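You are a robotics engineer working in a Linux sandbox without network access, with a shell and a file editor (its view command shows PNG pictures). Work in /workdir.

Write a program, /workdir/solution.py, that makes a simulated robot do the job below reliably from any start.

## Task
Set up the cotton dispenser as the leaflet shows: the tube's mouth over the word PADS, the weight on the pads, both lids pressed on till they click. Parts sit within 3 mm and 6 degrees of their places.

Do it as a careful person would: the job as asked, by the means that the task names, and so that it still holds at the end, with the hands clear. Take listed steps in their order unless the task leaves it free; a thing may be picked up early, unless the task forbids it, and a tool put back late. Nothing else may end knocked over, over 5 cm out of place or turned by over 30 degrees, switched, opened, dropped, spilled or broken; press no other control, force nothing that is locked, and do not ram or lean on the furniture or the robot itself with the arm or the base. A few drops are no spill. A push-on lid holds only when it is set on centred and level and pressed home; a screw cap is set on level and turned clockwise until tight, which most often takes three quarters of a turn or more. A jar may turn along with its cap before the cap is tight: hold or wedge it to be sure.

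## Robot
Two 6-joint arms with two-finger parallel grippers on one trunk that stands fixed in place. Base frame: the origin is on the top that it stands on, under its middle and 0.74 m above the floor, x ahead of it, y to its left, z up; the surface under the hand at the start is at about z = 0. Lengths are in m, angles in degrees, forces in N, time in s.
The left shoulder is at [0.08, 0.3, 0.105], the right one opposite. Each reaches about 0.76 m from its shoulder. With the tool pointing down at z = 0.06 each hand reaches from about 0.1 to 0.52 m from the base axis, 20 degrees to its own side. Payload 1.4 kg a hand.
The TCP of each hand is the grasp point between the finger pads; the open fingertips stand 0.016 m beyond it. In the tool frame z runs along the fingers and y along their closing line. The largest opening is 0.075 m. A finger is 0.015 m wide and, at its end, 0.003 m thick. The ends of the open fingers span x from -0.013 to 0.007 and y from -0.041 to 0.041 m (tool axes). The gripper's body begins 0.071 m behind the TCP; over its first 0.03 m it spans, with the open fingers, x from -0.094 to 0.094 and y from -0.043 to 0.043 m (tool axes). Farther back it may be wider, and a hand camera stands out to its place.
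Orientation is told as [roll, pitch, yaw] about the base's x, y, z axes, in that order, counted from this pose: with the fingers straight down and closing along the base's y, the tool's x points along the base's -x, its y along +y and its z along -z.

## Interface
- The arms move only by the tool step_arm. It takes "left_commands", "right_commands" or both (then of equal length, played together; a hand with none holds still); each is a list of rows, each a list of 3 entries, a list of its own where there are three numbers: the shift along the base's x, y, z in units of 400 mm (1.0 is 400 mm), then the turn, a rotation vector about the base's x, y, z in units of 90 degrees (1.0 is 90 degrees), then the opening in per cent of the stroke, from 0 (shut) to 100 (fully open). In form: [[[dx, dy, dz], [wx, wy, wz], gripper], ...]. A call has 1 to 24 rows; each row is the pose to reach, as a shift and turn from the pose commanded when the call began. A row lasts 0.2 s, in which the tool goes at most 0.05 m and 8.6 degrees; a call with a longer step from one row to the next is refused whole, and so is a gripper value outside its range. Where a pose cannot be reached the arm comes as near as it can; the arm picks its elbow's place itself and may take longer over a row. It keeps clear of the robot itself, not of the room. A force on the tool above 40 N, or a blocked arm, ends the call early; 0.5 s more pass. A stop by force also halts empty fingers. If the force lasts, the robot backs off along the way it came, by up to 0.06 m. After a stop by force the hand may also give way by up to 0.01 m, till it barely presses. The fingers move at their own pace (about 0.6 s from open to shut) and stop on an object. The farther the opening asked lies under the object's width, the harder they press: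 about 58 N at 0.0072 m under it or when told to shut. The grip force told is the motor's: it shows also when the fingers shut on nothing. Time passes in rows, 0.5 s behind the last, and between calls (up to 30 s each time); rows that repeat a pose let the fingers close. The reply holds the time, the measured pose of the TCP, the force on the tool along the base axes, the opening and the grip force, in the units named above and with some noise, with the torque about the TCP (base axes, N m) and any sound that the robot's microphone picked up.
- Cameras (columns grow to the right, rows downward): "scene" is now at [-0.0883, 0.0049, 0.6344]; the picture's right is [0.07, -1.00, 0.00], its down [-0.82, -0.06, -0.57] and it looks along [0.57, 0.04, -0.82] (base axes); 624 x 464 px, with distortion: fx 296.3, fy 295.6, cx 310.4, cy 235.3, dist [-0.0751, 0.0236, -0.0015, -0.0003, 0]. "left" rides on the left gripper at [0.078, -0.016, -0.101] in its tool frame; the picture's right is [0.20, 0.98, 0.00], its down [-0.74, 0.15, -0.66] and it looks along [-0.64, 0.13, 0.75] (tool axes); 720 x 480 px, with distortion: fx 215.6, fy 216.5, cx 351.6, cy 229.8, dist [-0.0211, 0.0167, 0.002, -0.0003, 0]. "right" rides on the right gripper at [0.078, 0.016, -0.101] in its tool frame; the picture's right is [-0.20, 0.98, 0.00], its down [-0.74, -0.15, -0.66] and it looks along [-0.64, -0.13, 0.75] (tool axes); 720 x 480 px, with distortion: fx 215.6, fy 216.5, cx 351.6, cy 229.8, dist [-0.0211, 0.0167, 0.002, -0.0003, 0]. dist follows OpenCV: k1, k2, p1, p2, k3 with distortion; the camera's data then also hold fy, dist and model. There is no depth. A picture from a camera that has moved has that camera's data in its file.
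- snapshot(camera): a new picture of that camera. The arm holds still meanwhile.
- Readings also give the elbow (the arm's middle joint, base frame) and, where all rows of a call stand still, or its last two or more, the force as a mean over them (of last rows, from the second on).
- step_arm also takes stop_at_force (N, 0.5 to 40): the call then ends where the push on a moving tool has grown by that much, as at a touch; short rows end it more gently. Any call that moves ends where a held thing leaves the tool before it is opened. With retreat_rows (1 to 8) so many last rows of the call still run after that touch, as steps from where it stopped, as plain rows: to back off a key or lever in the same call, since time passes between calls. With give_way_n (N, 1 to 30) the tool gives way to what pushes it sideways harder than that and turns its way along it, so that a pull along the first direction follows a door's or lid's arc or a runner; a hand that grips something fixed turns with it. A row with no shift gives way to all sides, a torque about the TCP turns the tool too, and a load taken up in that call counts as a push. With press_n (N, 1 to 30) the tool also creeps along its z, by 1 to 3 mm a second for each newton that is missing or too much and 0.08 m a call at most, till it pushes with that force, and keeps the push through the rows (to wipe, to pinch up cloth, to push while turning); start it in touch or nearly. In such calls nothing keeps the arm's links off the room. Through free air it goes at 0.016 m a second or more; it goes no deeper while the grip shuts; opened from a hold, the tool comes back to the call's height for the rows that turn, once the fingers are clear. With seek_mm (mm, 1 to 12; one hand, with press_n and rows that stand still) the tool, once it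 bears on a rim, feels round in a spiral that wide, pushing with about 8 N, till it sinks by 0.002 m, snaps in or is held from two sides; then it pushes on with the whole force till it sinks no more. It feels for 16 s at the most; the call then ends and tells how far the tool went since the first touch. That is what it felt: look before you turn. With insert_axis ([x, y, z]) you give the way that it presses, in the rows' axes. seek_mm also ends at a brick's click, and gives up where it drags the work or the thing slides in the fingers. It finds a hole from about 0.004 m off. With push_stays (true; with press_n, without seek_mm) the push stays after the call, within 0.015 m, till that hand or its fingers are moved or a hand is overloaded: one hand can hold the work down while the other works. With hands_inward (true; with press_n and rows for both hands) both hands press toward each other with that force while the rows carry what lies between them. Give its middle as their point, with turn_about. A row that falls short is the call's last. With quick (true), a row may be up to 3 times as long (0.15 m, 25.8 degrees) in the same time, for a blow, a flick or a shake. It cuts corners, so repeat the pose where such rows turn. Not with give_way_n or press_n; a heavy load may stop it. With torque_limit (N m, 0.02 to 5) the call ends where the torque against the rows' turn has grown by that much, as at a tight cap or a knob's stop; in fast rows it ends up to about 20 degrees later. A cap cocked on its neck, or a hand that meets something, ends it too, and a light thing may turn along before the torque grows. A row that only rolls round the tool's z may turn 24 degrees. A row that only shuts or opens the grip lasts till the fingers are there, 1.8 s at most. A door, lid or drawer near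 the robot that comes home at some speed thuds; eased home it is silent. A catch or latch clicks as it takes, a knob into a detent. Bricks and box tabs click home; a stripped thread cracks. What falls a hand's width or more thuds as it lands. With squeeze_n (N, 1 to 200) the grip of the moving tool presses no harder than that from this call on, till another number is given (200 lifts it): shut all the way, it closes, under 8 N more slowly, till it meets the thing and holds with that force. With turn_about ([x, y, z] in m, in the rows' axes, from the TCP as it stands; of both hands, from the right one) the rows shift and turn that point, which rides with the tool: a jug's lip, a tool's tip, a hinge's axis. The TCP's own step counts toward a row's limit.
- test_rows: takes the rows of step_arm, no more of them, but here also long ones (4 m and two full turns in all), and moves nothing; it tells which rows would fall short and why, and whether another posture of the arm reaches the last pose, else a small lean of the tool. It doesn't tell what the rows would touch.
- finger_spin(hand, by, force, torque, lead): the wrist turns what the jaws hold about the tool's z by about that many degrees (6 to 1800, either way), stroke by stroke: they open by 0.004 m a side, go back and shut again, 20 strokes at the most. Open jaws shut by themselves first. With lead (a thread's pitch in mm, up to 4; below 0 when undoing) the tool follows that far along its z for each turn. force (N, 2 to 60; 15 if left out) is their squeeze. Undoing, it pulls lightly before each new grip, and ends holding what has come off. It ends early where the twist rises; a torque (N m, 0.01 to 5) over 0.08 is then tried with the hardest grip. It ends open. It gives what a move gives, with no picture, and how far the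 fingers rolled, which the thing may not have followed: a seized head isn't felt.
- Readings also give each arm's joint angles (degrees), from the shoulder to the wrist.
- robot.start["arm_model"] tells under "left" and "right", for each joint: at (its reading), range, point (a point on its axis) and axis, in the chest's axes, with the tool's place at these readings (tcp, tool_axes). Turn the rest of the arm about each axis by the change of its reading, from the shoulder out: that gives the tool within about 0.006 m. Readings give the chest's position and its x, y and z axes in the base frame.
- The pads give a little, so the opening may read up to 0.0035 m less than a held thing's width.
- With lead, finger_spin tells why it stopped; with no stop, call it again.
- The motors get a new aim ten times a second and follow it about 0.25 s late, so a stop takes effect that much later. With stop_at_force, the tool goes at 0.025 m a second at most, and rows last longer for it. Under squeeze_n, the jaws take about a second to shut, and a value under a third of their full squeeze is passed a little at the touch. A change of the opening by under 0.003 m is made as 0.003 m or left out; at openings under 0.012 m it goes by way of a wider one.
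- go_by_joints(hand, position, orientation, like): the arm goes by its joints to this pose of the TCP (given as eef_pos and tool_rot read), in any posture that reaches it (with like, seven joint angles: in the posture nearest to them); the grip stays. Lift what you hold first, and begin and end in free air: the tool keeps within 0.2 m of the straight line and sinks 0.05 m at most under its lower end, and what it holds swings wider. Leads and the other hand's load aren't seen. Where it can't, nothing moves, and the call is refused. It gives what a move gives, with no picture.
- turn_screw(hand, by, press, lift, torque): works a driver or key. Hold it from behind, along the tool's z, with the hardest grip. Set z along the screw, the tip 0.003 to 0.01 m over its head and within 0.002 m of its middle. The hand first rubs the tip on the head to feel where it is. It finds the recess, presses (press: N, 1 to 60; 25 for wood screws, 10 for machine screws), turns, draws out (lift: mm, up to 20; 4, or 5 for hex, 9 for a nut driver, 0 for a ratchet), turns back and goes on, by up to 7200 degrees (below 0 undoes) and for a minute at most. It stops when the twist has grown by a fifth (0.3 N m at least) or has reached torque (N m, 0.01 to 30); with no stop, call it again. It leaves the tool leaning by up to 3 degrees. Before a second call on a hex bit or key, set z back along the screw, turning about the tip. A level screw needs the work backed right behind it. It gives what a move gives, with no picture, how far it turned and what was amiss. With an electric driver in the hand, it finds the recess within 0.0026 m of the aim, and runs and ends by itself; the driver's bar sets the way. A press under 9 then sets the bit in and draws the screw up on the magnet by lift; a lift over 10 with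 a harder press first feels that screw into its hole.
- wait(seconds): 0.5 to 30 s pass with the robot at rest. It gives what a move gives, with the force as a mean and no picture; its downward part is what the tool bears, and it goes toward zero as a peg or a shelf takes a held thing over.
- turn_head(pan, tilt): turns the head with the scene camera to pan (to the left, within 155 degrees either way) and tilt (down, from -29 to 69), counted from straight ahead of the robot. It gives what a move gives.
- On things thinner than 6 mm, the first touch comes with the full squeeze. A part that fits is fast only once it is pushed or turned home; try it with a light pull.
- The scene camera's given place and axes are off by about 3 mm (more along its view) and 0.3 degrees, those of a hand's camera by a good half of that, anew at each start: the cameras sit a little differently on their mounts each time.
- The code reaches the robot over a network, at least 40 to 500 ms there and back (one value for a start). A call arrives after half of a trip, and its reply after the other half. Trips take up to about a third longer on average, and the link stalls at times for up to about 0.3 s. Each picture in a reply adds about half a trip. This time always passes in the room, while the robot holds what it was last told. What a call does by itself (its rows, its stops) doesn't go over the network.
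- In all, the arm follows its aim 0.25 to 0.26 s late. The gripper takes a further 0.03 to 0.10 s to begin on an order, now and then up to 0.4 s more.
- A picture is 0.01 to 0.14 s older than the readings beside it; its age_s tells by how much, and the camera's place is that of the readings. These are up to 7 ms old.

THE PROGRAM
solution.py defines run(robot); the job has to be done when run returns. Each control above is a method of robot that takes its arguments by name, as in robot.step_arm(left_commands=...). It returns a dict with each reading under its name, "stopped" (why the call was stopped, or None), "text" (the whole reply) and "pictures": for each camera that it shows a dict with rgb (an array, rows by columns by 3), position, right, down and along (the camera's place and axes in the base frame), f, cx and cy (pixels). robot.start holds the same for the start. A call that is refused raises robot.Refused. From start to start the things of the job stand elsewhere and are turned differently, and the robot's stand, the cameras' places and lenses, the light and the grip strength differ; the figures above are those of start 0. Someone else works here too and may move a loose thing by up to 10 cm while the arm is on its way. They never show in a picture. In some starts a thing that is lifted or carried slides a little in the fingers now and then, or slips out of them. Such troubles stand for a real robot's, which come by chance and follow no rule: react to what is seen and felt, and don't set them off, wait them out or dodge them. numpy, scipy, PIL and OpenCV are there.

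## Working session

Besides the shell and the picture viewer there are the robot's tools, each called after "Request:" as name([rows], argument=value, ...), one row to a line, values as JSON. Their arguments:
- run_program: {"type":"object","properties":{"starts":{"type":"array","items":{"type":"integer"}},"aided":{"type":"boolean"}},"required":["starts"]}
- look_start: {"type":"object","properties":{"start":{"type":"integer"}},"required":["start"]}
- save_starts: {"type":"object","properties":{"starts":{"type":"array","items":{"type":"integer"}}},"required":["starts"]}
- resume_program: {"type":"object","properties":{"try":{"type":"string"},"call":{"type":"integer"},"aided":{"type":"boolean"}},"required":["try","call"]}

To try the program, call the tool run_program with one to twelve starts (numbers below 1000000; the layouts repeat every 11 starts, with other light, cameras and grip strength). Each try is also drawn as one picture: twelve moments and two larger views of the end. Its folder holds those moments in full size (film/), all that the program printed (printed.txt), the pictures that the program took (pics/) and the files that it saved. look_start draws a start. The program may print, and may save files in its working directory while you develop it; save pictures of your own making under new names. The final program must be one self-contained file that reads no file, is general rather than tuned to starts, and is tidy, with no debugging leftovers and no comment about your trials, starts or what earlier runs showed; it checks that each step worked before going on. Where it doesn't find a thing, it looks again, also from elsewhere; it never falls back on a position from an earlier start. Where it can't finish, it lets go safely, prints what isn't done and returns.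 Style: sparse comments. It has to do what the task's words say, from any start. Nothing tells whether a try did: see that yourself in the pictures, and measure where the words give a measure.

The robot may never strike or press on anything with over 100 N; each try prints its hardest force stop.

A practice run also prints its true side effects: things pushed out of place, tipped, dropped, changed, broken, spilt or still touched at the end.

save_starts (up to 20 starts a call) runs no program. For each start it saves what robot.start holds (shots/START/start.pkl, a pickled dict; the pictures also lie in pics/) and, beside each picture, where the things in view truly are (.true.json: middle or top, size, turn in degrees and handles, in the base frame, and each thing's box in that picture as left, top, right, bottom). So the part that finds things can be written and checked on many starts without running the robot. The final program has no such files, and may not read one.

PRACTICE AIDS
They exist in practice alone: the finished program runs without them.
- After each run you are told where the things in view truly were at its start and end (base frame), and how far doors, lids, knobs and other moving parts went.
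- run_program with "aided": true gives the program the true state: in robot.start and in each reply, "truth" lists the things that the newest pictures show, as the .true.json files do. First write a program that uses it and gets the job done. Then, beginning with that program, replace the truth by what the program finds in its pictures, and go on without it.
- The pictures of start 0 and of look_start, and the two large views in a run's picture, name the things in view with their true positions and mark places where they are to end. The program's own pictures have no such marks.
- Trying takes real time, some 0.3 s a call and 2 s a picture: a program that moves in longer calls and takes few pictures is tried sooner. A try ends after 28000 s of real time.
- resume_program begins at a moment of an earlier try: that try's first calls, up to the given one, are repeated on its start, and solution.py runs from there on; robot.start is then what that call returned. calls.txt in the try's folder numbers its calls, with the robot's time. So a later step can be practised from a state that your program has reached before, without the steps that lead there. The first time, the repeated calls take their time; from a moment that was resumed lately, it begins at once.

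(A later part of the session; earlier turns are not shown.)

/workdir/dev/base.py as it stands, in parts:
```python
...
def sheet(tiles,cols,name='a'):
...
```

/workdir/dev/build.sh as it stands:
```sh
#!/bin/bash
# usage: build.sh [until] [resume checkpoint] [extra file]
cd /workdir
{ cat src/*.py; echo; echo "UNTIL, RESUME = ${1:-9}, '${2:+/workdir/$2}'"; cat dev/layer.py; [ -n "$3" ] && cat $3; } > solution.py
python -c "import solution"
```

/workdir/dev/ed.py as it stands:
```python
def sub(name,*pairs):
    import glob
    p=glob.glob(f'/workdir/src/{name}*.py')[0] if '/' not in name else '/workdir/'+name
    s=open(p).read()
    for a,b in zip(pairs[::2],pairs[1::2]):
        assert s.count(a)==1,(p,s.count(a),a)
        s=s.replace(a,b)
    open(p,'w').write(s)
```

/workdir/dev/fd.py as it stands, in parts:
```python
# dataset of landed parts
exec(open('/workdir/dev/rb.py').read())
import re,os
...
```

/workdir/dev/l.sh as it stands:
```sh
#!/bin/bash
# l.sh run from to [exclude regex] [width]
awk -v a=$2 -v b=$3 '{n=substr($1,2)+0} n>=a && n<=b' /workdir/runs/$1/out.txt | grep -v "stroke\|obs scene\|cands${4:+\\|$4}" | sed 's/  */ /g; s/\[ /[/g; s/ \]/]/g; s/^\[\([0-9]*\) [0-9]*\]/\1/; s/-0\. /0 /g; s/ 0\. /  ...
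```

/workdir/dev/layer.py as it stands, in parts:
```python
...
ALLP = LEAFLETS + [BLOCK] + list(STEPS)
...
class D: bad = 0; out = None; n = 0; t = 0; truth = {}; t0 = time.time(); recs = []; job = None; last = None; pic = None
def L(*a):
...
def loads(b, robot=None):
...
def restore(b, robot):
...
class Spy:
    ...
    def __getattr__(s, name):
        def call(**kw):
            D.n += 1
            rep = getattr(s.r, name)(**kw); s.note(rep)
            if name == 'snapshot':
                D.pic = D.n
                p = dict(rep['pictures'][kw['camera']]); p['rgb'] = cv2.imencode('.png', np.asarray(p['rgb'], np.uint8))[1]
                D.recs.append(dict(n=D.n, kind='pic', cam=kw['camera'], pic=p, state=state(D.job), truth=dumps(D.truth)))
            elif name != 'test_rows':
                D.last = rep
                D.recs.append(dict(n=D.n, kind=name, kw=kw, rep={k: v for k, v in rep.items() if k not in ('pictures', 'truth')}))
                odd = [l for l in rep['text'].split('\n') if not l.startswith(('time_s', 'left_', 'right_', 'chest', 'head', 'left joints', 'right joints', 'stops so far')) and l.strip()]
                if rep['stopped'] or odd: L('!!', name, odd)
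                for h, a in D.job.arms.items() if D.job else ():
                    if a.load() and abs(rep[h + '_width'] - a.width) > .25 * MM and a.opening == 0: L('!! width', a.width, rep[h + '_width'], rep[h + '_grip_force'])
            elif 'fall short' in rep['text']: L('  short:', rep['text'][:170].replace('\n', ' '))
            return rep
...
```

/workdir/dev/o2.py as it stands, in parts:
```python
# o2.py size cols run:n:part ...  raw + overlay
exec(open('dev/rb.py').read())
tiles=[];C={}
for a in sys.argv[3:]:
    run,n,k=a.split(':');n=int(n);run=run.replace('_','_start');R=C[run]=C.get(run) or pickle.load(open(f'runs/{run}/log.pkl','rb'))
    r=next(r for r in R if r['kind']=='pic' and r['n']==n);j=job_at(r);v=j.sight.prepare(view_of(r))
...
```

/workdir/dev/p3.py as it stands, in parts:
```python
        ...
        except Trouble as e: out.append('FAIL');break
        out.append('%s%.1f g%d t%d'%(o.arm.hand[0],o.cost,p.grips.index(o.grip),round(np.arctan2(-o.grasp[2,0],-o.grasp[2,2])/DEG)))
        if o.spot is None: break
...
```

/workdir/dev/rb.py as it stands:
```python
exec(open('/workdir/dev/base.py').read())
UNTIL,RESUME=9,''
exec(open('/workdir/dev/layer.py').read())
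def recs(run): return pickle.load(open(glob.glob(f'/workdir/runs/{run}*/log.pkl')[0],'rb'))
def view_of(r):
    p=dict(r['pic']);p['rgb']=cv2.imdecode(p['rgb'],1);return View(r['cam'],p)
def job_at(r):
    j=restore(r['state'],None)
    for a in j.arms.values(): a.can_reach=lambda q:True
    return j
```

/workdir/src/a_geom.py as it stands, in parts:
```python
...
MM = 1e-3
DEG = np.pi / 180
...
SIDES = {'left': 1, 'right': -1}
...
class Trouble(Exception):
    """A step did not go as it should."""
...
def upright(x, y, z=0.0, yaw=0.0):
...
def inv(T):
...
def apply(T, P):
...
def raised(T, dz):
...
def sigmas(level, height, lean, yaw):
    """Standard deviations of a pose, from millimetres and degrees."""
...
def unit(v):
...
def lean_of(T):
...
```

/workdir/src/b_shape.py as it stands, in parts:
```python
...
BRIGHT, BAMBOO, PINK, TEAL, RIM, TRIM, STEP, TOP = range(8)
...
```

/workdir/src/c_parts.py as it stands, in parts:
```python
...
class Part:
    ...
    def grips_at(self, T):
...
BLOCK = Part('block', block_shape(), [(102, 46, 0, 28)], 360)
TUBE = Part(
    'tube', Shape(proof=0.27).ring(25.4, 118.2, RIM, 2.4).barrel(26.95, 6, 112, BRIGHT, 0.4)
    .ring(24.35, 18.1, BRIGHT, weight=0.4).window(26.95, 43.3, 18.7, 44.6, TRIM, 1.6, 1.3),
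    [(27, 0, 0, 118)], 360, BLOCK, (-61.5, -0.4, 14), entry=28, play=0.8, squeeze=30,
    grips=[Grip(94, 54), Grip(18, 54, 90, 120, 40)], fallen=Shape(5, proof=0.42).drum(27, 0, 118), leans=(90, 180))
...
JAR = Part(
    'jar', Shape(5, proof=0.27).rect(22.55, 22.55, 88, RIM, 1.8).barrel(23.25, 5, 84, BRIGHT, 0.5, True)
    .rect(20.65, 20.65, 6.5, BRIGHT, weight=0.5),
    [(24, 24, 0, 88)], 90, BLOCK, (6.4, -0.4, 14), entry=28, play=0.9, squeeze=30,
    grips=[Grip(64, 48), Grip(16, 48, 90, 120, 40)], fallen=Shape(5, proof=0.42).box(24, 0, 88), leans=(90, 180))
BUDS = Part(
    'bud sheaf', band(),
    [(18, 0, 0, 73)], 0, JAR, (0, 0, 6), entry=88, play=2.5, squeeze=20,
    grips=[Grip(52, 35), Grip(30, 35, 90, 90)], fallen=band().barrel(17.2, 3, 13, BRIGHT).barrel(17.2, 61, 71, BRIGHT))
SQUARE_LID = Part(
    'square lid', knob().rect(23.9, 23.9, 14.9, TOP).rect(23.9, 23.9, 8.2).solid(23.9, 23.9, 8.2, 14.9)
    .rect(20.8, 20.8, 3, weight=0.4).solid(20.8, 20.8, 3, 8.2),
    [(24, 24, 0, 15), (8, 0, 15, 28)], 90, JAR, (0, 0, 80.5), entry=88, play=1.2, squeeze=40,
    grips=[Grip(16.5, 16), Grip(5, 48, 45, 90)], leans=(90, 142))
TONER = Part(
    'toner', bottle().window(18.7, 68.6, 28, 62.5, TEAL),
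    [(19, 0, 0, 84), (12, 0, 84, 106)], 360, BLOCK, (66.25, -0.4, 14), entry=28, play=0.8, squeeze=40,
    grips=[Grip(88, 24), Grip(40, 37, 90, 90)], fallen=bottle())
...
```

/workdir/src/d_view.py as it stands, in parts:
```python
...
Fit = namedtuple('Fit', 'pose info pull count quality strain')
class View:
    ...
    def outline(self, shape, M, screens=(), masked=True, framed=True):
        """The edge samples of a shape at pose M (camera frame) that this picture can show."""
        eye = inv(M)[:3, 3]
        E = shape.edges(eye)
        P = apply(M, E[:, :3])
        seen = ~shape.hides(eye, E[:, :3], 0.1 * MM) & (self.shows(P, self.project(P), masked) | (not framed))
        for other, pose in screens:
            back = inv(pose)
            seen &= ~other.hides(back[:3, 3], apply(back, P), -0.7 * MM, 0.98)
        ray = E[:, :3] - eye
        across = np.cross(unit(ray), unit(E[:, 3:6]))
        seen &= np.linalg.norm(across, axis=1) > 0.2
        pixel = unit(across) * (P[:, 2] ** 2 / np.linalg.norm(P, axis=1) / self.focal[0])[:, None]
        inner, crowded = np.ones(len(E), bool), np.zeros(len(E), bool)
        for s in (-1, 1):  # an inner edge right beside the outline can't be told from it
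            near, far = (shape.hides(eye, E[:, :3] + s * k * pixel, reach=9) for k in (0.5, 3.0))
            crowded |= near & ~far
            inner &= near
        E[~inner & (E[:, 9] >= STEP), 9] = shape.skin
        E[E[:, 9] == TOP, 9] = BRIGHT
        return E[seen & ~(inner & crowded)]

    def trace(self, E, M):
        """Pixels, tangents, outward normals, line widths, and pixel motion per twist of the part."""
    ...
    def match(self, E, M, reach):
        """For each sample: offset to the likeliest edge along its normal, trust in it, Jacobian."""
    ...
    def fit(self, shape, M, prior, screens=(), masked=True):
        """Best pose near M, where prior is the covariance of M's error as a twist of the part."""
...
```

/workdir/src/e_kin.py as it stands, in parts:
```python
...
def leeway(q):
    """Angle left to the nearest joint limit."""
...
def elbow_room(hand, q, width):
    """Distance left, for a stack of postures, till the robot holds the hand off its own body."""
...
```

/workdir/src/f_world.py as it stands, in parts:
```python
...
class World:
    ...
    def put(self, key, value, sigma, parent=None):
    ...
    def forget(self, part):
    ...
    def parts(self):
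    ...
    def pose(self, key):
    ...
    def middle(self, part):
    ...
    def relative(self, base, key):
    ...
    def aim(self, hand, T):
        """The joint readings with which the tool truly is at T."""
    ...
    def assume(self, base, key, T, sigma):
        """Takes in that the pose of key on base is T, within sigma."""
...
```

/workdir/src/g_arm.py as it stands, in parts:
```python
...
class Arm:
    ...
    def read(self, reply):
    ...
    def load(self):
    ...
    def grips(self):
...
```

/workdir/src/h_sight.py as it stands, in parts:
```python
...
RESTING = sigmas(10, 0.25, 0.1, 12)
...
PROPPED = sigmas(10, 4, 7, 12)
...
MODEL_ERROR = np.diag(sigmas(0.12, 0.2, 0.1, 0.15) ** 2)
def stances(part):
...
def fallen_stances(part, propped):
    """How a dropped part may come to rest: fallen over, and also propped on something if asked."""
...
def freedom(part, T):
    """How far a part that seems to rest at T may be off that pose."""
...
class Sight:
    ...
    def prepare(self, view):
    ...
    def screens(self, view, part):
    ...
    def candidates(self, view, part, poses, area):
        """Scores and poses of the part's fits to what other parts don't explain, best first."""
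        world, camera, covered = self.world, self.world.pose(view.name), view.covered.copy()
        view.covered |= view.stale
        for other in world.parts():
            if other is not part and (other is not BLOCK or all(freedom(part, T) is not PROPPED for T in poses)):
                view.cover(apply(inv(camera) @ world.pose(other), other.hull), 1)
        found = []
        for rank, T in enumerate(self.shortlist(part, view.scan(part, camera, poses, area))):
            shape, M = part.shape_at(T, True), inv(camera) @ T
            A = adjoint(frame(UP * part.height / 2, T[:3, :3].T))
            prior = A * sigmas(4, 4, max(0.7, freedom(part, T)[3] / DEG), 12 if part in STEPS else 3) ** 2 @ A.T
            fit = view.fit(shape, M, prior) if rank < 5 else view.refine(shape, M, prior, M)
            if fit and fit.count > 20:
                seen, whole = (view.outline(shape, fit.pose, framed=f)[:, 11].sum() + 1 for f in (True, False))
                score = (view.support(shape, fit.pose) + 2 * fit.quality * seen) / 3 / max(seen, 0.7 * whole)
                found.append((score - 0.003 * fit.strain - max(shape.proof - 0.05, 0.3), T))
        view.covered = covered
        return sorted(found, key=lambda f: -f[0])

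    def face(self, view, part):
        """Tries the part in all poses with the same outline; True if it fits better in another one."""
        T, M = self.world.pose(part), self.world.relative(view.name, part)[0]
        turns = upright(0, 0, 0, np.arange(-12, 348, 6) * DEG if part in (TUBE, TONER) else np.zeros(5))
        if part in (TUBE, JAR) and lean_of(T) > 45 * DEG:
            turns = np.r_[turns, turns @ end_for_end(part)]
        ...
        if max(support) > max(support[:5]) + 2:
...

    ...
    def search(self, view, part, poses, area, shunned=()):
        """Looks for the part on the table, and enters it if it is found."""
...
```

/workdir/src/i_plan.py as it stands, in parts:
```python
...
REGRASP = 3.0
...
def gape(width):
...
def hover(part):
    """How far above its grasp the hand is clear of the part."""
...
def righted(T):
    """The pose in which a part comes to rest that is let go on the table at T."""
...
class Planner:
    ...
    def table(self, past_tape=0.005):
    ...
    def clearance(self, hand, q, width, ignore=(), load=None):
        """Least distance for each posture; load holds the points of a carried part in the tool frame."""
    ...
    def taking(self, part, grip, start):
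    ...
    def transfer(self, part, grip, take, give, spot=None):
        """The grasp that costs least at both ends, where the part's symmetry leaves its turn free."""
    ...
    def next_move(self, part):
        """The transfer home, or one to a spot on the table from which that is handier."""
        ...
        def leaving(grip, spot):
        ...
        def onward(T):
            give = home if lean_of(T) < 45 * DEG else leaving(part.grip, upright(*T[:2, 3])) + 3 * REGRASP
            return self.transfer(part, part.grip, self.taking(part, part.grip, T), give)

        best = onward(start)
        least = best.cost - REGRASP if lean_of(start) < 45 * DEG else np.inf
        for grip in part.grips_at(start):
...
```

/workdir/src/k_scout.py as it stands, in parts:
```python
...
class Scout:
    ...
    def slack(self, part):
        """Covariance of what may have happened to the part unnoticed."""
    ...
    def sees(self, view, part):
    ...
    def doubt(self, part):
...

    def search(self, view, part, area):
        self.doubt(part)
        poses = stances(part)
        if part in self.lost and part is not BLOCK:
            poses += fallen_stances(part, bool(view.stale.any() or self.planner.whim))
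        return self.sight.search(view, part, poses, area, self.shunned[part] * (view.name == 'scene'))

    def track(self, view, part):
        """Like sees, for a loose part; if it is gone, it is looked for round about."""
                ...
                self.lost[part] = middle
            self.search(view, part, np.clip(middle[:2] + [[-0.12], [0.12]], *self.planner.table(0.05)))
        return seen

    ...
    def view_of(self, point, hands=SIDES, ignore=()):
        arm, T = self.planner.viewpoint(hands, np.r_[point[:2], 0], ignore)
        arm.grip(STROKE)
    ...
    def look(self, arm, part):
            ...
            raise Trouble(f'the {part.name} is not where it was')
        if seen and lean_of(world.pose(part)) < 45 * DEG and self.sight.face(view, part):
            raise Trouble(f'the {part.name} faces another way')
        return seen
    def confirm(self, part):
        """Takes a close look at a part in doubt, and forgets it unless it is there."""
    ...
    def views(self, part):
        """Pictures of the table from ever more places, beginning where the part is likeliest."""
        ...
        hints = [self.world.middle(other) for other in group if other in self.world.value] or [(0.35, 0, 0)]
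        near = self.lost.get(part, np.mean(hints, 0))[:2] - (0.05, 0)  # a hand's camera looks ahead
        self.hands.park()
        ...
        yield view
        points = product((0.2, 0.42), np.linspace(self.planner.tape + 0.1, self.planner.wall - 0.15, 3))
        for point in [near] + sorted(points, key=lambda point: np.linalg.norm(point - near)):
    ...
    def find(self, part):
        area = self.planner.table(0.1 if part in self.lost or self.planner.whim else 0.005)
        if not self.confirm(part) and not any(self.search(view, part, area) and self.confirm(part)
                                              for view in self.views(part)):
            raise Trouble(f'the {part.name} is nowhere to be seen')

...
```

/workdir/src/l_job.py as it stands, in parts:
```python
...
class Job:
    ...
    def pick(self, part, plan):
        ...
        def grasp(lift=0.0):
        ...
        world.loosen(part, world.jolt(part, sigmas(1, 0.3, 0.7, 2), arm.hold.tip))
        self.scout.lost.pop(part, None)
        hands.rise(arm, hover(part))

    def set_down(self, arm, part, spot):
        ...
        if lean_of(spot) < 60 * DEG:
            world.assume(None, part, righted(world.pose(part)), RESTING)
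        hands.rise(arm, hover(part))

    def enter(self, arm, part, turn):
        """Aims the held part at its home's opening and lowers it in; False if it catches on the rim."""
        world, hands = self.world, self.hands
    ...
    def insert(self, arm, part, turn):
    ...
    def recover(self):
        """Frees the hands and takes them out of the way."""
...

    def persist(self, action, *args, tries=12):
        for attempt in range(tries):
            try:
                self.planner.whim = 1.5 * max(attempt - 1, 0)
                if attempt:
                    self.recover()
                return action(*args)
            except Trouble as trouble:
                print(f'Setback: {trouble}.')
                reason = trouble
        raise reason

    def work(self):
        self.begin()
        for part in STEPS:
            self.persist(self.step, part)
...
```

```bash
cd /workdir; cat dev/o2.py; cat > dev/o5.py <<'E'
# enhanced crops with per-sample trust
exec(open('dev/rb.py').read())
tiles=[];C={};size=int(sys.argv[1])
for a in sys.argv[3:]:
    run,n,k=a.split(':');n=int(n);run=run.replace('_','_start');R=C[run]=C.get(run) or pickle.load(open(f'runs/{run}/log.pkl','rb'))
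    r=next(r for r in R if r['kind']=='pic' and r['n']==n);j=job_at(r);v=j.sight.prepare(view_of(r))
    p=next(p for p in ALLP if p.name.startswith(k));j.scout.sees(v,BLOCK)
    M,H=j.world.relative(v.name,p);sc=j.sight.screens(v,p)
    f=v.fit(p.shape,M,H@j.world.cov@H.T+4*MODEL_ERROR+j.scout.slack(p),sc)
    E=v.outline(p.shape,f.pose,sc);uv,_,nrm,_,_=v.trace(E,f.pose);off,tr,_=v.match(E,f.pose,2)
    lo=np.maximum(uv.min(0)-14,0).astype(int);hi=np.minimum(uv.max(0)+14,v.size).astype(int);s=size/(hi-lo).max()
    c=cv2.GaussianBlur(v.rgb,(0,0),.8)[lo[1]:hi[1],lo[0]:hi[0],::-1];m=np.median(c)
    im=cv2.resize(np.clip((c-m)*400/m+128,0,255).astype(np.uint8),None,fx=s,fy=s,interpolation=cv2.INTER_CUBIC);ov=im.copy()
    for u,t,o,nn in zip(uv,tr,off,nrm): cv2.circle(ov,tuple(np.round(((u-lo+.5)*s-.5)*8).astype(int)),12,(0,int(255*t**.7),int(255*(1-t))),-1,cv2.LINE_AA,3)
    cv2.putText(ov,'q%.2f n%.1f l%.0f'%(f.quality,v.noise,v.level),(3,14),0,.5,(0,255,255));cv2.putText(im,a,(3,14),0,.5,(0,255,0));tiles+=[im,ov]
sheet(tiles,int(sys.argv[2]))
E
python dev/o5.py 380 6 027_37:533:jar 027_37:621:jar 027_37:604:jar $(awk '/== insert jar/{f=1} f&&/obs .* jar/{print "027_38:" substr($1,2) ":jar"; exit}' runs/027_start38/out.txt) $(awk '/== insert jar/{f=1} f&&/obs .* jar/{print "027_33:" substr($1,2) ":jar"; exit}' runs/027_start33/out.txt) $(awk '/== insert jar/{f=1} f&&/obs .* jar/{print "020_21:" substr($1,2) ":jar"; exit}' runs/020_start21/out.txt)
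```

```text
# o2.py size cols run:n:part ...  raw + overlay
exec(open('dev/rb.py').read())
tiles=[];C={}
for a in sys.argv[3:]:
    run,n,k=a.split(':');n=int(n);run=run.replace('_','_start');R=C[run]=C.get(run) or pickle.load(open(f'runs/{run}/log.pkl','rb'))
    r=next(r for r in R if r['kind']=='pic' and r['n']==n);j=job_at(r);v=j.sight.prepare(view_of(r))
    o=[o for o in R if o['kind']=='obs' and o['n']==n and ALLP[o['part']].name.startswith(k)][0]
    for rr in (0,8):
        im=draw(v,[(ALLP[o['part']].shape,o['after'])],size=int(sys.argv[1]),r=rr)
        if r['cam']!='scene': im=im[::-1,::-1].copy()
        cv2.putText(im,a,(3,14),0,.5,(0,255,0));tiles.append(im)
sheet(tiles,int(sys.argv[2]))
```

View /workdir/v/a.png

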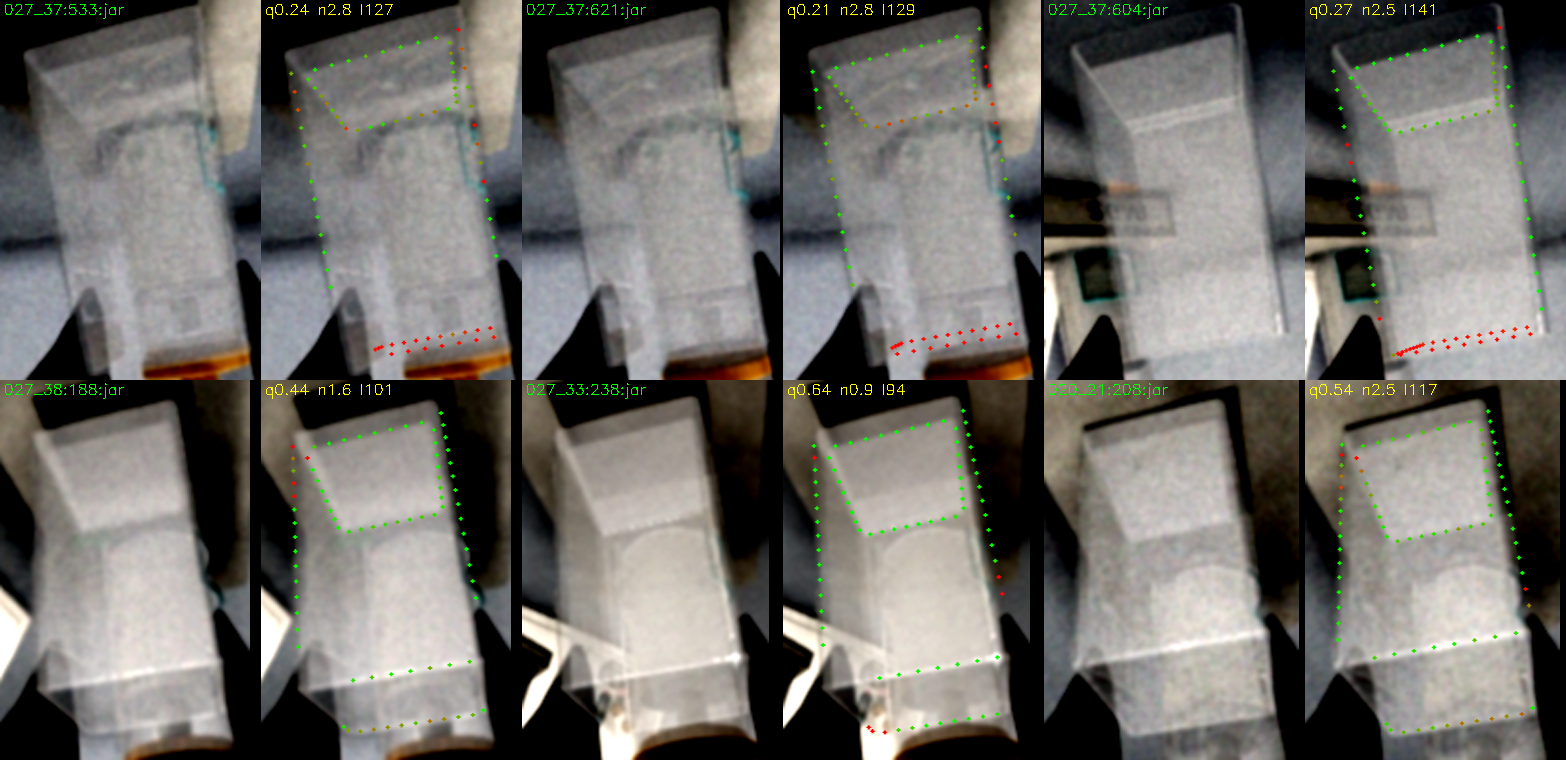

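```bash
cd /workdir; cat > /tmp/t.py <<'E'
exec(open('dev/rb.py').read())
rows={JAR:[],TUBE:[]}
for run in sorted(glob.glob('runs/02[07]_start*')):
    R=pickle.load(open(run+'/log.pkl','rb'));P={r['n']:r for r in R if r['kind']=='pic'};seen=set()
    for o in R:
        if o['kind']=='obs' and ALLP[o['part']] in rows and o['fits'] and o['fits'][-1] and P[o['n']]['cam']!='scene' and o['n']<740:
            p=ALLP[o['part']];f=Fit(*o['fits'][-1]);t=loads(P[o['n']]['truth']).get(p)
            if np.linalg.norm(f.pose[:3,3])>.25 or not t or t.get('tilt',0)>10 or t['centre'][2]in(.073,.058):continue
            v=view_of(P[o['n']]);E=v.outline(p.shape,f.pose);off,tr,_=v.match(E,f.pose,2)
            el=-unit(E[:,:3]-inv(f.pose)[:3,3])[:,2];i=E[:,9]==RIM
            rows[p]+=list(zip(el[i],(tr/(1+(off/.7)**2)**2)[i]))
for p,r in rows.items():
    r=np.array(r);print(p.name,[(round(a,2),int(((r[:,0]>=a)&(r[:,0]<a+.1)).sum()),round(float(r[(r[:,0]>=a)&(r[:,0]<a+.1),1].mean()),2)) for a in np.arange(-.3,.9,.1).tolist() if ((r[:,0]>=a)&(r[:,0]<a+.1)).any()])
E
python /tmp/t.py
```

```text
jar [(-0.3, 22, 0.13), (-0.2, 199, 0.03), (-0.1, 461, 0.01), (0.1, 27, 0.61), (0.2, 470, 0.39), (0.3, 530, 0.4), (0.4, 312, 0.48), (0.5, 267, 0.64), (0.6, 119, 0.65), (0.7, 38, 0.64)]
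tube [(0.4, 309, 0.31), (0.5, 772, 0.38), (0.6, 636, 0.6), (0.7, 3, 0.9)]
```

```bash
cd /workdir; cat > dev/p4.py <<'E'
# why no grasp: p4.py run part
exec(open('dev/rb.py').read())
def why(j,part):
    p=j.planner;start=j.world.pose(part);print(part.name,'wall',p.wall,'axis',start[:3,2],'mid',j.world.middle(part))
    for g,grip in enumerate(part.grips):
      if grip not in part.grips_at(start): continue
      G=start@grip.grasps;print(' take',p.taking(part,grip,start).min((1,2)))
      for hand in SIDES:
        rows=[]
        for t,k in zip(*np.where((np.abs(G[...,2,1])<.1)&(G[...,2,2]<0))):
            q=j.world.aim(hand,raised(G[t,k],np.array([0,hover(part)])))
            if leeway(q).min()<-20*DEG: continue
            c={o.name[:4]:p.clearance(hand,q,gape(grip.width),[x for x in j.world.parts() if x is not o]).min() for o in j.world.parts() if o is not part}
            c={'room':p.clearance(hand,q,gape(grip.width),j.world.parts()).min(),**c};o=min(c,key=c.get);e=elbow_room(hand,q,gape(grip.width)).min()
            rows.append((min(leeway(q).min()/DEG,c[o]/MM,e/MM),'  g%d %s t%d q%s lee %.0f %s %.0f self %.0f'%(g,hand[0],np.round(np.arctan2(-grip.grasps[t,k,2,0],-grip.grasps[t,k,2,2])/DEG),(q[0]/DEG).round(),leeway(q).min()/DEG,o,c[o]/MM,e/MM)))
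        for r in sorted(rows)[::-1][:3]: print(r[1])
if __name__=='__main__':
  for run in sys.argv[2:]:
    f=max(glob.glob(f'runs/{run}/ck_*.pkl'),key=lambda s:int(s.split('_')[-1][:-4]))
    why(restore(open(f,'rb').read(),None),next(p for p in ALLP if p.name.startswith(sys.argv[1])))
E
python dev/p4.py tube 027_start35 027_start36
```

```text
tube wall 0.4890000000000001 axis [-0.99 -0.11  0.01] mid [0.17 0.32 0.03]
 take [inf inf]
  g0 l t-60 q[ 12. -78.  66. -18.  -4.  -3.] lee 10 roun 24 self -50
  g0 r t-60 q[ 89.  72. -77.  -6. -29. -79.] lee -7 room -34 self 85
  g0 r t-50 q[ 92.  73. -77.  -7. -40. -82.] lee -7 room -43 self 81
  g0 r t-30 q[ 96.  77. -77.  -6. -60. -88.] lee -7 room -54 self 68
 take [16.8  inf]
  g1 l t-90 q[  8. -13.  46. -34.  -2.   2.] lee 20 roun 8 self 5
  g1 l t-100 q[  8.  -2.  40. -28.  -1.   2.] lee 14 pad  2 self 20
  g1 l t-110 q[  8.   9.  33. -23.  -1.   2.] lee 9 pad  -5 self 32
  g1 r t-90 q[ 74.  74. -77.  -2.   1. -65.] lee -7 room -5 self 78
  g1 r t-80 q[ 76.  73. -77.  -5.  -9. -67.] lee -7 room -6 self 88
  g1 r t-100 q[ 71.  75. -77.   1.  10. -62.] lee -7 room -6 self 67
tube wall 0.5910000000000002 axis [-0.97 -0.25  0.  ] mid [0.27 0.41 0.03]
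 take [inf inf]
  g0 l t-60 q[ 28. -33.  62. -56.  -4. -13.] lee 23 roun 5 self -27
  g0 l t-20 q[ 51. -94.  92. -61. -33. -16.] lee -7 room -32 self -31
  g0 l t-50 q[ 31. -45.  70. -62.  -8. -14.] lee 15 roun 5 self -32
  g0 r t65 q[ 85.  77. -78. -13. -22. 116.] lee -8 room -50 self 65
  g0 r t-60 q[ 80.  75. -78. -15. -25. -58.] lee -8 room -54 self 95
  g0 r t-30 q[ 86.  79. -78. -34. -54. -53.] lee -8 room -58 self 67
 take [0.56  inf]
  g1 l t-80 q[ 21.   6.  29. -42.   2.  -7.] lee 29 room 28 self 78
  g1 l t-70 q[ 22.  -4.  40. -54.  -0.  -8.] lee 40 room 27 self 64
  g1 l t-60 q[ 23. -13.  50. -65.  -2.  -9.] lee 35 room 27 self 47
  g1 r t70 q[ 78.  77. -78. -13. -16. 122.] lee -8 room -6 self 67
  g1 r t60 q[ 80.  79. -78. -19. -25. 122.] lee -8 room 1 self 56
  g1 r t-50 q[ 76.  76. -78. -24. -33. -51.] lee -8 room -9 self 87
```

```bash
cd /workdir; python - <<'E'
import sys,re; sys.path.insert(0,'dev')
from ed import sub
sub('i_','''            give = home if lean_of(T) < 45 * DEG else leaving(part.grip, upright(*T[:2, 3])) + 3 * REGRASP
            return self.transfer(part, part.grip, self.taking(part, part.grip, T), give)
''','''            give = home
            if lean_of(T) > 45 * DEG:
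                give = np.full(home.shape, 3 * REGRASP) + leaving(part.grip, upright(*T[:2, 3])).min(2, keepdims=True)
            return self.transfer(part, part.grip, self.taking(part, part.grip, T), give)
''')
sub('d_','''        seen &= np.linalg.norm(across, axis=1) > 0.2
''','''        seen &= (np.linalg.norm(across, axis=1) > 0.2) & ((E[:, 9] != RIM) | (unit(ray)[:, 2] < -0.1))
''')
sub('h_','''    def face(self, view, part):
''','''    def face(self, view, part, upset=False):
''','''(TUBE, JAR) and lean_of(T) > 45 * DEG:''','''(TUBE, JAR) and (upset or lean_of(T) > 45 * DEG):''',
'''        for other in world.parts():
            if other is not part and (other is not BLOCK or all(freedom(part, T) is not PROPPED for T in poses)):
''','''        perch = max(T[2, 3] for T in poses if lean_of(T) < DEG)
        for other in world.parts():
            props = perch > 0.02 if other is BLOCK else perch > 0.05 and world.parent[other] is not None
            if other is not part and not props:
''')
sub('k_','''    def search(self, view, part, area):
        self.doubt(part)
        poses = stances(part)
        if part in self.lost and part is not BLOCK:
            poses += fallen_stances(part, bool(view.stale.any() or self.planner.whim))
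        return self.sight.search(view, part, poses, area, self.shunned[part] * (view.name == 'scene'))
''','''    def search(self, view, part, around=None):
        """Looks for the part on the table, or only around a point; a dropped one also on its home."""
        self.doubt(part)
        poses, astray = stances(part), part in self.lost or self.planner.whim
        area = self.planner.table(0.1 if astray and part is not JAR else 0.005)
        if around is not None:
            area = np.clip(around[:2] + [[-0.12], [0.12]], *area)
        trials = [(poses, area)]
        if part in self.lost and part.home in self.world.value:
            rim = apply(self.world.pose(part.home), np.r_[part.seat[:2, 3], part.entry])
            trials = [(poses + fallen_stances(part, bool(view.stale.any() or self.planner.whim)), area),
                      ([raised(T, rim[2]) for T in poses], rim[:2] + [[-0.03], [0.03]])]
        shunned = self.shunned[part] * (view.name == 'scene')
        return any(self.sight.search(view, part, *trial, shunned) for trial in trials)
''','''            self.search(view, part, np.clip(middle[:2] + [[-0.12], [0.12]], *self.planner.table(0.05)))
''','''            self.search(view, part, middle)
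''','''np.r_[point[:2], 0], ignore)''','''np.r_[point[:2], max(point[2] - 0.06, 0)], ignore)''',
'''                        self.sight.face(view, part)
''','''                        self.sight.face(view, part, part in self.lost)
''','''[:2] - (0.05, 0)  #''',''' - (0.05, 0, 0)  #''','''self.planner.wall - 0.15, 3))''','''self.planner.wall - 0.15, 3), [0])''',
'''        area = self.planner.table(0.1 if part in self.lost or self.planner.whim else 0.005)
        if not self.confirm(part) and not any(self.search(view, part, area) and self.confirm(part)
                                              for view in self.views(part)):
''','''        if not self.confirm(part) and not any(self.search(view, part) and self.confirm(part) for view in self.views(part)):
''')
sub('l_','''        self.scout.lost.pop(part, None)
''','','''            world.assume(None, part, righted(world.pose(part)), RESTING)
''','''            world.assume(None, part, righted(world.pose(part)), RESTING)
        if part in self.scout.lost:
            self.scout.lost[part] = world.middle(part)
            self.scout.doubt(part)
''')
E
python - <<'E'
exec(open('/workdir/dev/rb.py').read())
for run in ('027_start35','027_start36'):
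    f=max(glob.glob(f'runs/{run}/ck_*.pkl'),key=lambda s:int(s.split('_')[-1][:-4]))
    j=restore(open(f,'rb').read(),None);w=j.world;p=TUBE;out=[]
    for k in range(4):
        try: o=j.planner.next_move(p)
        except Trouble as e: out.append('FAIL');break
        out.append('%s%.1f g%d t%d'%(o.arm.hand[0],o.cost,p.grips.index(o.grip),round(np.arctan2(-o.grasp[2,0],-o.grasp[2,2])/DEG)))
        if o.spot is None: break
        w.put(p,righted(o.spot@upright(0,0,0,o.turn)),sigmas(1,1,1,1))
    print(out)
for run,n0 in (('027_start37',742),('027_start38',316)):
    P=[r for r in recs(run) if r['kind']=='pic' and n0<r['n']<n0+36]
    for r in P:
        j=job_at(r);p=SQUARE_LID;j.world.forget(p);v=j.sight.prepare(view_of(r));t=time.time();j.scout.lost[p]=np.zeros(3)
        ok=j.scout.search(v,p);print(run,r['n'],r['cam'],ok,ok and (j.world.middle(p)-loads(r['truth'])[p]['centre'])/MM,'%.0fs'%(time.time()-t))
E
```

```text
['l18.0 g1 t-90', 'l9.5 g0 t65', 'l0.7 g0 t15']
['l0.8 g1 t-90', 'l11.9 g0 t-40', 'l0.3 g0 t20']
027_start37 751 scene True [0.18 8.94 0.57] 14s
027_start37 752 scene True [0.01 8.87 0.56] 14s
027_start37 755 left True [  23.28 -382.28  -99.9 ] 34s
027_start37 761 right True [-0.39  7.58 -0.68] 24s
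027_start37 764 right False False 21s
027_start37 767 right True [ 0.91  9.25 -1.16] 28s
027_start37 772 left True [ 179.83 -373.39 -100.02] 32s
027_start37 777 right False False 11s
027_start38 325 scene True [-180.15 -457.89 -100.03] 14s
027_start38 326 scene True [-184.48 -458.39 -100.06] 13s
027_start38 329 left True [ -34.57 -410.4   -99.96] 39s
027_start38 335 right False False 21s
027_start38 338 right False False 21s
027_start38 343 left True [-188.27 -419.69  -99.95] 32s
027_start38 346 left True [-143.79 -429.78  -99.91] 19s
027_start38 349 left True [-162.13 -427.44  -99.93] 19s
```

```bash
cd /workdir; python - <<'E'
import sys,re; sys.path.insert(0,'dev')
from ed import sub
s=open('src/k_scout.py').read()
a=s.index('    def search(self');b=s.index('    def track')
s=s[:a]+'''    def search(self, view, part, around=None):
        """Looks for the part on the table, or only around a point; first on its home if it fell there."""
        self.doubt(part)
        poses, shunned = stances(part), self.shunned[part] * (view.name == 'scene')
        astray = part in (BUDS, TONER) and (part in self.lost or self.planner.whim)
        area = self.planner.table(0.1 if astray else 0.005)
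        if around is not None:
            area = np.clip(around[:2] + [[-0.12], [0.12]], *area)
        if part in self.lost and part.home in self.world.value:
            rim = apply(self.world.pose(part.home), np.r_[part.seat[:2, 3], part.entry])
            if np.hypot(*(rim - self.lost[part])[:2]) < 0.06 and self.sight.search(
                    view, part, [raised(T, rim[2]) for T in poses], rim[:2] + [[-0.03], [0.03]], shunned):
                return True
            poses += fallen_stances(part, bool(view.stale.any() or self.planner.whim))
        return self.sight.search(view, part, poses, area, shunned)

'''+s[b:]
open('src/k_scout.py','w').write(s)
E
python - <<'E'
exec(open('/workdir/dev/rb.py').read())
for run,n0 in (('027_start37',742),('027_start38',316)):
    P=[r for r in recs(run) if r['kind']=='pic' and n0<r['n']<n0+25]
    for r in P:
        j=job_at(r);p=SQUARE_LID;j.world.forget(p);v=j.sight.prepare(view_of(r));t=time.time()
        ok=j.scout.search(v,p);print(run,r['n'],r['cam'],ok,ok and (j.world.middle(p)-loads(r['truth'])[p]['centre'])/MM,'%.0fs'%(time.time()-t))
E
dev/l.sh 027_start38 314 327 "None d \[\(-\)\?0\|follow\|bow" 130; cat dev/f7.py
```

```text
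027_start37 751 scene True [0.18 8.94 0.57] 0s
027_start37 752 scene True [0.01 8.87 0.56] 0s
027_start37 755 left True [ 163.2  -382.41 -100.19] 30s
027_start37 761 right True [-0.39  7.58 -0.68] 1s
027_start37 764 right False False 17s
027_start38 325 scene True [-3.38 -2.63 -1.53] 0s
027_start38 326 scene True [-3.24 -2.59 -1.74] 0s
027_start38 329 left True [-5.44 -5.57 -2.73] 1s
027_start38 335 right False False 16s
027_start38 338 right False False 15s
316 !! step_arm ['heard: thud']
316 !! width 0.0163 0.0243 0.0
316 !! DROPPED square lid from [328. 116. 146.]
317 !! width 0.0243 0.0 41.6
318 TROUBLE insert practice drop
318 TROUBLE step practice drop
318 == recover None real 1021s
321 grip (0.075,) width 74.9 0.0
324 == step square lid real 1027s
326 search scene square lid False 35.7s 
326 grip (0.075,) width 74.9 0.0
exec(open('/workdir/dev/fd.py').read())
tiles=[]
D.out=sys.stdout if len(sys.argv)>5 else None
for c in cases():
    part=c['part']
    if part.name.startswith(tuple(sys.argv[1].split(','))) and (c['t']['tilt']>10 or c['t']['foot_top_z'][0]>.01):
        j=job_at(c['pics'][0]);j.world.forget(part);out=[]
        for k in list(j.world.value):
            if isinstance(k,str) and k.startswith('stub'): j.world.value.pop(k)
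        for i,r in enumerate(c['pics']):
            o=job_at(r);D.truth=loads(r['truth']);D.pic=D.n=r['n'];cen=D.truth[part]['centre']
            for h,a in j.arms.items():
                a.q,a.width,a.heading,a.pose=o.arms[h].q,o.arms[h].width,o.arms[h].heading,o.arms[h].pose;j.world.move(h,a.q,a.heading)
            v=j.sight.prepare(view_of(r));t0=time.time();FITS.clear()
            if i==0: v.compare(view_of(c['before']))
            if part not in j.world.value:
                ok=j.sight.search(v,part,stances(part)+fallen_stances(part,c['t']['tilt']<80),np.array(cen[:2])+[[-.15],[.15]]);f='S'
            else:
                ok=j.scout.sees(v,part);f='F' if ok and j.sight.face(v,part) else ''
            im,A=crop(v,j,cen,int(sys.argv[2]),float(sys.argv[3]))
            if part in j.world.value:
                M=j.world.relative(v.name,part)[0];T=j.world.pose(part)
                for u in v.project(apply(M,v.outline(part.shape_at(T),M)[:,:3])): cv2.circle(im,tuple((A@np.r_[u,1]*8).astype(int)),6,(0,255,255),-1,cv2.LINE_AA,3)
                cv2.circle(im,tuple((A@np.r_[v.project(apply(M,UP*part.height)),1]).astype(int)),3,(0,0,255),-1)
                out.append('%s%s q%.2f %s l%.0f %.0fs'%(f,ok,max([x.quality for x in FITS[-2:] if x],default=0),((j.world.middle(part)-cen)/MM).round().astype(int),lean_of(T)/DEG,time.time()-t0))
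            else: out.append('-')
            cv2.putText(im,'%s:%d'%(c['run'],r['n']),(3,14),0,.5,(0,255,0));tiles.append(im)
        print(c['run'],part.name,c['t']['tilt'],' | '.join(out),flush=True)
sheet(tiles,int(sys.argv[4]),os.environ.get('O','a'))
```

```bash
cd /workdir; python - <<'E'
import sys,re; sys.path.insert(0,'dev')
from ed import sub
s=open('src/l_job.py').read()
a=s.index('    def persist(self');b=s.index('    def work')
s=s[:a]+'''    def persist(self, action, *args, tries=12):
        """Recovers and tries again after each trouble, unless it is the same one over and over."""
        setbacks = []
        while len(setbacks) < tries and (len(setbacks) < 4 or len(set(setbacks[-4:])) > 1):
            try:
                self.planner.whim = 1.5 * max(len(setbacks) - 1, 0)
                if setbacks:
                    self.recover()
                return action(*args)
            except Trouble as trouble:
                print(f'Setback: {trouble}.')
                setbacks.append(str(trouble))
        raise Trouble(setbacks[-1])

'''+s[b:]
open('src/l_job.py','w').write(s)
sub('dev/layer.py','''            D.n += 1
''','''            D.n += 1
            if time.time() - D.t0 > getattr(D, 'cap', 2300): L('CAP'); raise KeyboardInterrupt
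''')
E
python dev/f7.py jar 200 .085 4 1 | grep "flip\|jar 9\|jar 1"; python - <<'E'
exec(open('/workdir/dev/rb.py').read())
D.out=sys.stdout
R={r['n']:r for r in recs('027_start37') if r['kind']=='pic'}
for n in (318,341,378,390,397,475,524,602):
    r=R[n];j=job_at(r);v=j.sight.prepare(view_of(r));D.out=None;j.scout.sees(v,BLOCK);s=j.scout.sees(v,JAR);D.out=sys.stdout;print(n,s,round(lean_of(j.world.pose(JAR))/DEG),loads(r['truth'])[JAR]['tilt']);j.sight.face(v,JAR,True)
E
```

```text
[196 0]     flip 2.7 -1.9
[199 0]     flip 14.9 12.5
[204 0]     flip 5.6 12.2
23 jar 90 STrue q0.64 [ 0 -1  0] l91 2s | True q0.78 [ 6 -1 -2] l91 0s | FTrue q0.57 [ 6 -5 -3] l89 0s
[198 0]     flip 4.3 2.1
[201 0]     flip 13.4 14.9
[206 0]     flip 13.0 7.9
24 jar 90 STrue q0.60 [-8 -1  0] l90 1s | True q0.60 [-2  0 -3] l88 0s | True q0.45 [-3 -2 -3] l89 0s
[177 0]     flip 3.0 -3.3
[180 0]     flip 7.4 7.6
[186 0]     flip 11.6 12.7
25 jar 90 STrue q0.52 [ 5  0 -1] l89 2s | True q0.61 [ 6  1 -1] l90 0s | True q0.57 [ 6  1 -1] l90 0s
318 True 89 90
[0 0]     flip 14.6 13.4
341 True 0 180
[0 0]     flip 12.0 9.1
378 None 0 180
[0 0]     flip 3.0 6.4
[0 0]     obs right jar True q0.62 s1 n60 d [ 2.1  4.8 -0.2 -1.   0.7 -1.3] 
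390 False 0 180
[0 0]     flip 5.9 19.5
[0 0]     obs right jar True q0.52 s5 n101 d [ 0.2  3.6 -2.4  0.8 -0.4 -1.1] 
397 False 0 180
[0 0]     flip 5.9 22.7
[0 0]     obs left jar True q0.61 s13 n87 d [ 3.8  0.2 -4.   0.5 -2.3 -0.6] 
475 True 179 180
[0 0]     flip 12.9 -5.5
524 True 0 0
[0 0]     flip 16.0 6.8
602 True 0 0
[0 0]     flip 28.1 8.3
```

View /workdir/v/a.png

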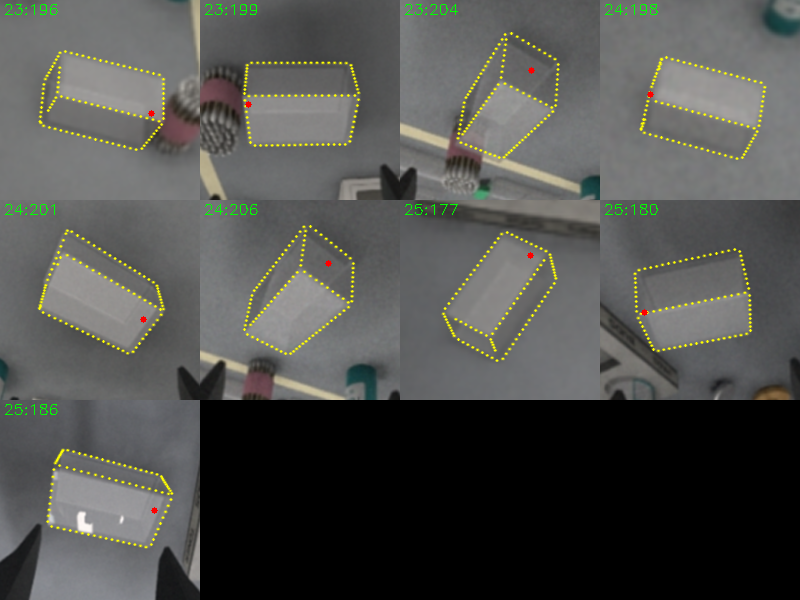

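```bash
cd /workdir; ls runs/027_start38/ck_3* runs/027_start35/ck_* | tr '\n' ' '; dev/build.sh 7 runs/027_start38/ck_318.pkl
```

```text
runs/027_start35/ck_27.pkl runs/027_start35/ck_41.pkl runs/027_start35/ck_47.pkl runs/027_start35/ck_58.pkl runs/027_start35/ck_63.pkl runs/027_start35/ck_64.pkl runs/027_start35/ck_66.pkl runs/027_start35/ck_67.pkl runs/027_start35/ck_69.pkl runs/027_start35/ck_70.pkl runs/027_start35/ck_72.pkl runs/027_start35/ck_73.pkl runs/027_start35/ck_75.pkl runs/027_start35/ck_76.pkl runs/027_start35/ck_78.pkl runs/027_start35/ck_79.pkl runs/027_start35/ck_81.pkl runs/027_start35/ck_82.pkl runs/027_start35/ck_84.pkl runs/027_start35/ck_85.pkl runs/027_start35/ck_87.pkl runs/027_start35/ck_88.pkl runs/027_start35/ck_92.pkl runs/027_start35/ck_93.pkl runs/027_start38/ck_30.pkl runs/027_start38/ck_318.pkl runs/027_start38/ck_324.pkl runs/027_start38/ck_391.pkl runs/027_start38/ck_396.pkl 
```

Request:
resume_program(try="runs/027_start38", call=318, aided=true)

```text
start 38: the program ran to its end; ended at 789 s after 51 calls; force stops 0; side effects: none; picture: runs/028_start38/film.png
truly, at the start (base frame, m): dispenser block middle [0.335, 0.129, 0.014], turned -97.0 degrees; pad tube middle [0.359, 0.29, 0.059], turned -52.0 degrees; cotton pad stack middle [0.271, 0.336, 0.033], turned -90.0 degrees; steel weight middle [0.164, 0.279, 0.012], turned -51.0 degrees; square bud jar middle [0.344, -0.148, 0.044], turned -88.0 degrees; cotton bud sheaf middle [0.357, -0.246, 0.037], turned -96.0 degrees; toner bottle middle [0.441, -0.25, 0.053], turned -62.0 degrees; square bamboo lid middle [0.142, -0.063, 0.014], turned -90.0 degrees; wipe drawer middle [0.395, -0.372, 0.015], turned -89.0 degrees; wipe drawer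 middle [0.24, -0.37, 0.015], turned -92.0 degrees; wipe drawer middle [0.235, -0.46, 0.015], turned -88.0 degrees; green unit frame middle [0.338, -0.555, 0.059], turned -90.0 degrees; dispenser leaflet middle [0.529, 0.033, 0.133], turned -93.0 degrees; drawer unit leaflet middle [0.549, -0.645, 0.133], turned -90.0 degrees
truly, at the end (base frame, m): dispenser block middle [0.335, 0.129, 0.014], turned -97.0 degrees; pad tube middle [0.342, 0.19, 0.073], turned -97.0 degrees; cotton pad stack middle [0.342, 0.189, 0.065], turned -127.0 degrees; steel weight middle [0.343, 0.19, 0.109], turned -102.0 degrees; square bud jar middle [0.335, 0.123, 0.058], turned -6.0 degrees; cotton bud sheaf middle [0.334, 0.123, 0.056], turned -84.0 degrees; toner bottle middle [0.441, -0.25, 0.053], turned -62.0 degrees; round bamboo lid middle [0.342, 0.19, 0.139], turned -176.0 degrees; square bamboo lid middle [0.335, 0.123, 0.109], turned -6.0 degrees; dispenser leaflet middle [0.529, 0.033, 0.133], turned -93.0 degrees
```

```bash
cd /workdir; dev/l.sh 028_start38 0 900 "None d\|block True\|follow\|bow\|trim\|lower" 130 | head -40
```

```text
318 == recover None real 624s
321 grip (0.075,) width 74.9 0.0
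324 == step tube real 635s
324 == step pad stack real 635s
324 == step weight real 635s
324 == step round lid real 635s
324 == step jar real 635s
324 == step bud sheaf real 635s
324 == step square lid real 635s
326 search scene square lid True 0.2s err [-3.6 -2.7 -1.3] 0.4
326 grip (0.075,) width 74.9 0.0
329 obs left toner True q0.68 s2 n107 q0.68 s1 n107 d [-0.5 -0.2 -1.1 0.1 0 -0.1] err [-4.3 -6.3 -0.1] -2.6
329 obs left square lid True q0.67 s19 n108 q0.65 s26 n109 d [3.2 -4.5 -3.4 1.4 -7.1 0.3] err [-1.9 -7.4 -4.6] 0.7
329 == pick square lid real 646s
330 grip (0.04,) width 40.0 0.0
333 obs left square lid True q0.77 s23 n108 q0.76 s9 n108 d [-4.2 3.5 3.4 -0.4 0.5 -0.6] err [-5. -3.8 -1.6] 0.2
335 obs left square lid True q0.68 s2 n91 q0.67 s1 n92 d [-0.1 0.2 0.5 -0.3 -0.1 0.] err [-4.9 -3.5 -1.4] 0.2
344 grip (0, 40) width 16.6 31.0
345 == insert square lid real 681s
348 obs left jar True q0.64 s1 n45 d [0. -0.1 -0.2 0.1 -0.1 0.1] err [-5.4 -3.8 -0.1] 0.1
348 obs left square lid True q0.72 s2 n78 q0.73 s1 n78 d [-0.3 0.2 0.6 -0.6 -0.1 -0.2] err [-5.4 -3.4 -0.1] 0.6
350 obs left jar True q0.66 s1 n42 d [0. -0.1 -0.1 0.1 -0.1 0.] err [-5.4 -3.8 -0.1] 0.2
350 obs left square lid True q0.68 s0 n78 q0.69 s0 n78 d [-0.1 -0.1 0.1 -0.3 0.1 -0.1] err [-4.9 -3.8 0.] 0.2
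352 obs left jar True q0.71 s1 n42 d [0. -0.1 0 0 0 0.] err [-5.4 -3.8 -0.1] 0.2
352 obs left square lid True q0.71 s0 n78 q0.72 s0 n78 d [-0.1 0 0.1 -0.1 0 -0.] err [-5.4 -3.6 0.] 0.4
357 obs left jar True q0.74 s2 n39 d [0.1 -0.2 0 0. 0 0.] err [-6.3 -3.9 -0.] 0.2
357 obs left square lid True q0.64 s0 n78 q0.65 s0 n78 d [-0.1 0 0.1 0 0 0.] err [-5.1 -4.1 -0.6] 0.4
358 grip (0.024,) width 24.6 0.1
360 obs left jar True q0.61 s1 n30 d [0.1 -0.1 -0.1 0 0 0.] err [-6.3 -3.9 -0.] 0.2
360 obs left square lid True q0.78 s2 n122 d [0.5 0 1.6 -0.3 -0.4 -0.1] err [-5.6 -4. 0.] 0.3
360 == true in block [6. 0.7 96.] yaw 1.0 est in home [0.02 -0.45 82.06 -0.52 -0.11 -89.87]
360 == press square lid real 727s
361 grip (0,) width 0.0 39.1
364 obs left jar None q0.20 s0 n15 d [0. 0 0. 0 0. 0.] err [-6.3 -4. -0.] 0.2
364 obs left square lid True q0.59 s5 n100 d [0.7 -0.5 -0.6 0.4 0.2 0.1] err [-5.2 -4.2 -0.5] 0.4
368 !! step_arm ['heard: snap']
369 == true in block [6. 0.7 95.] yaw 1.0 est in home [-0.05 -0.8 81.54 -0.32 -0.28 -89.79]
369 == step toner real 753s
369 END real 753s
```

```bash
cd /workdir; echo "D.most = 12; D.cap = 2900" > /tmp/x.py; dev/build.sh 9 "" /tmp/x.py
```

```text
(no output)
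```

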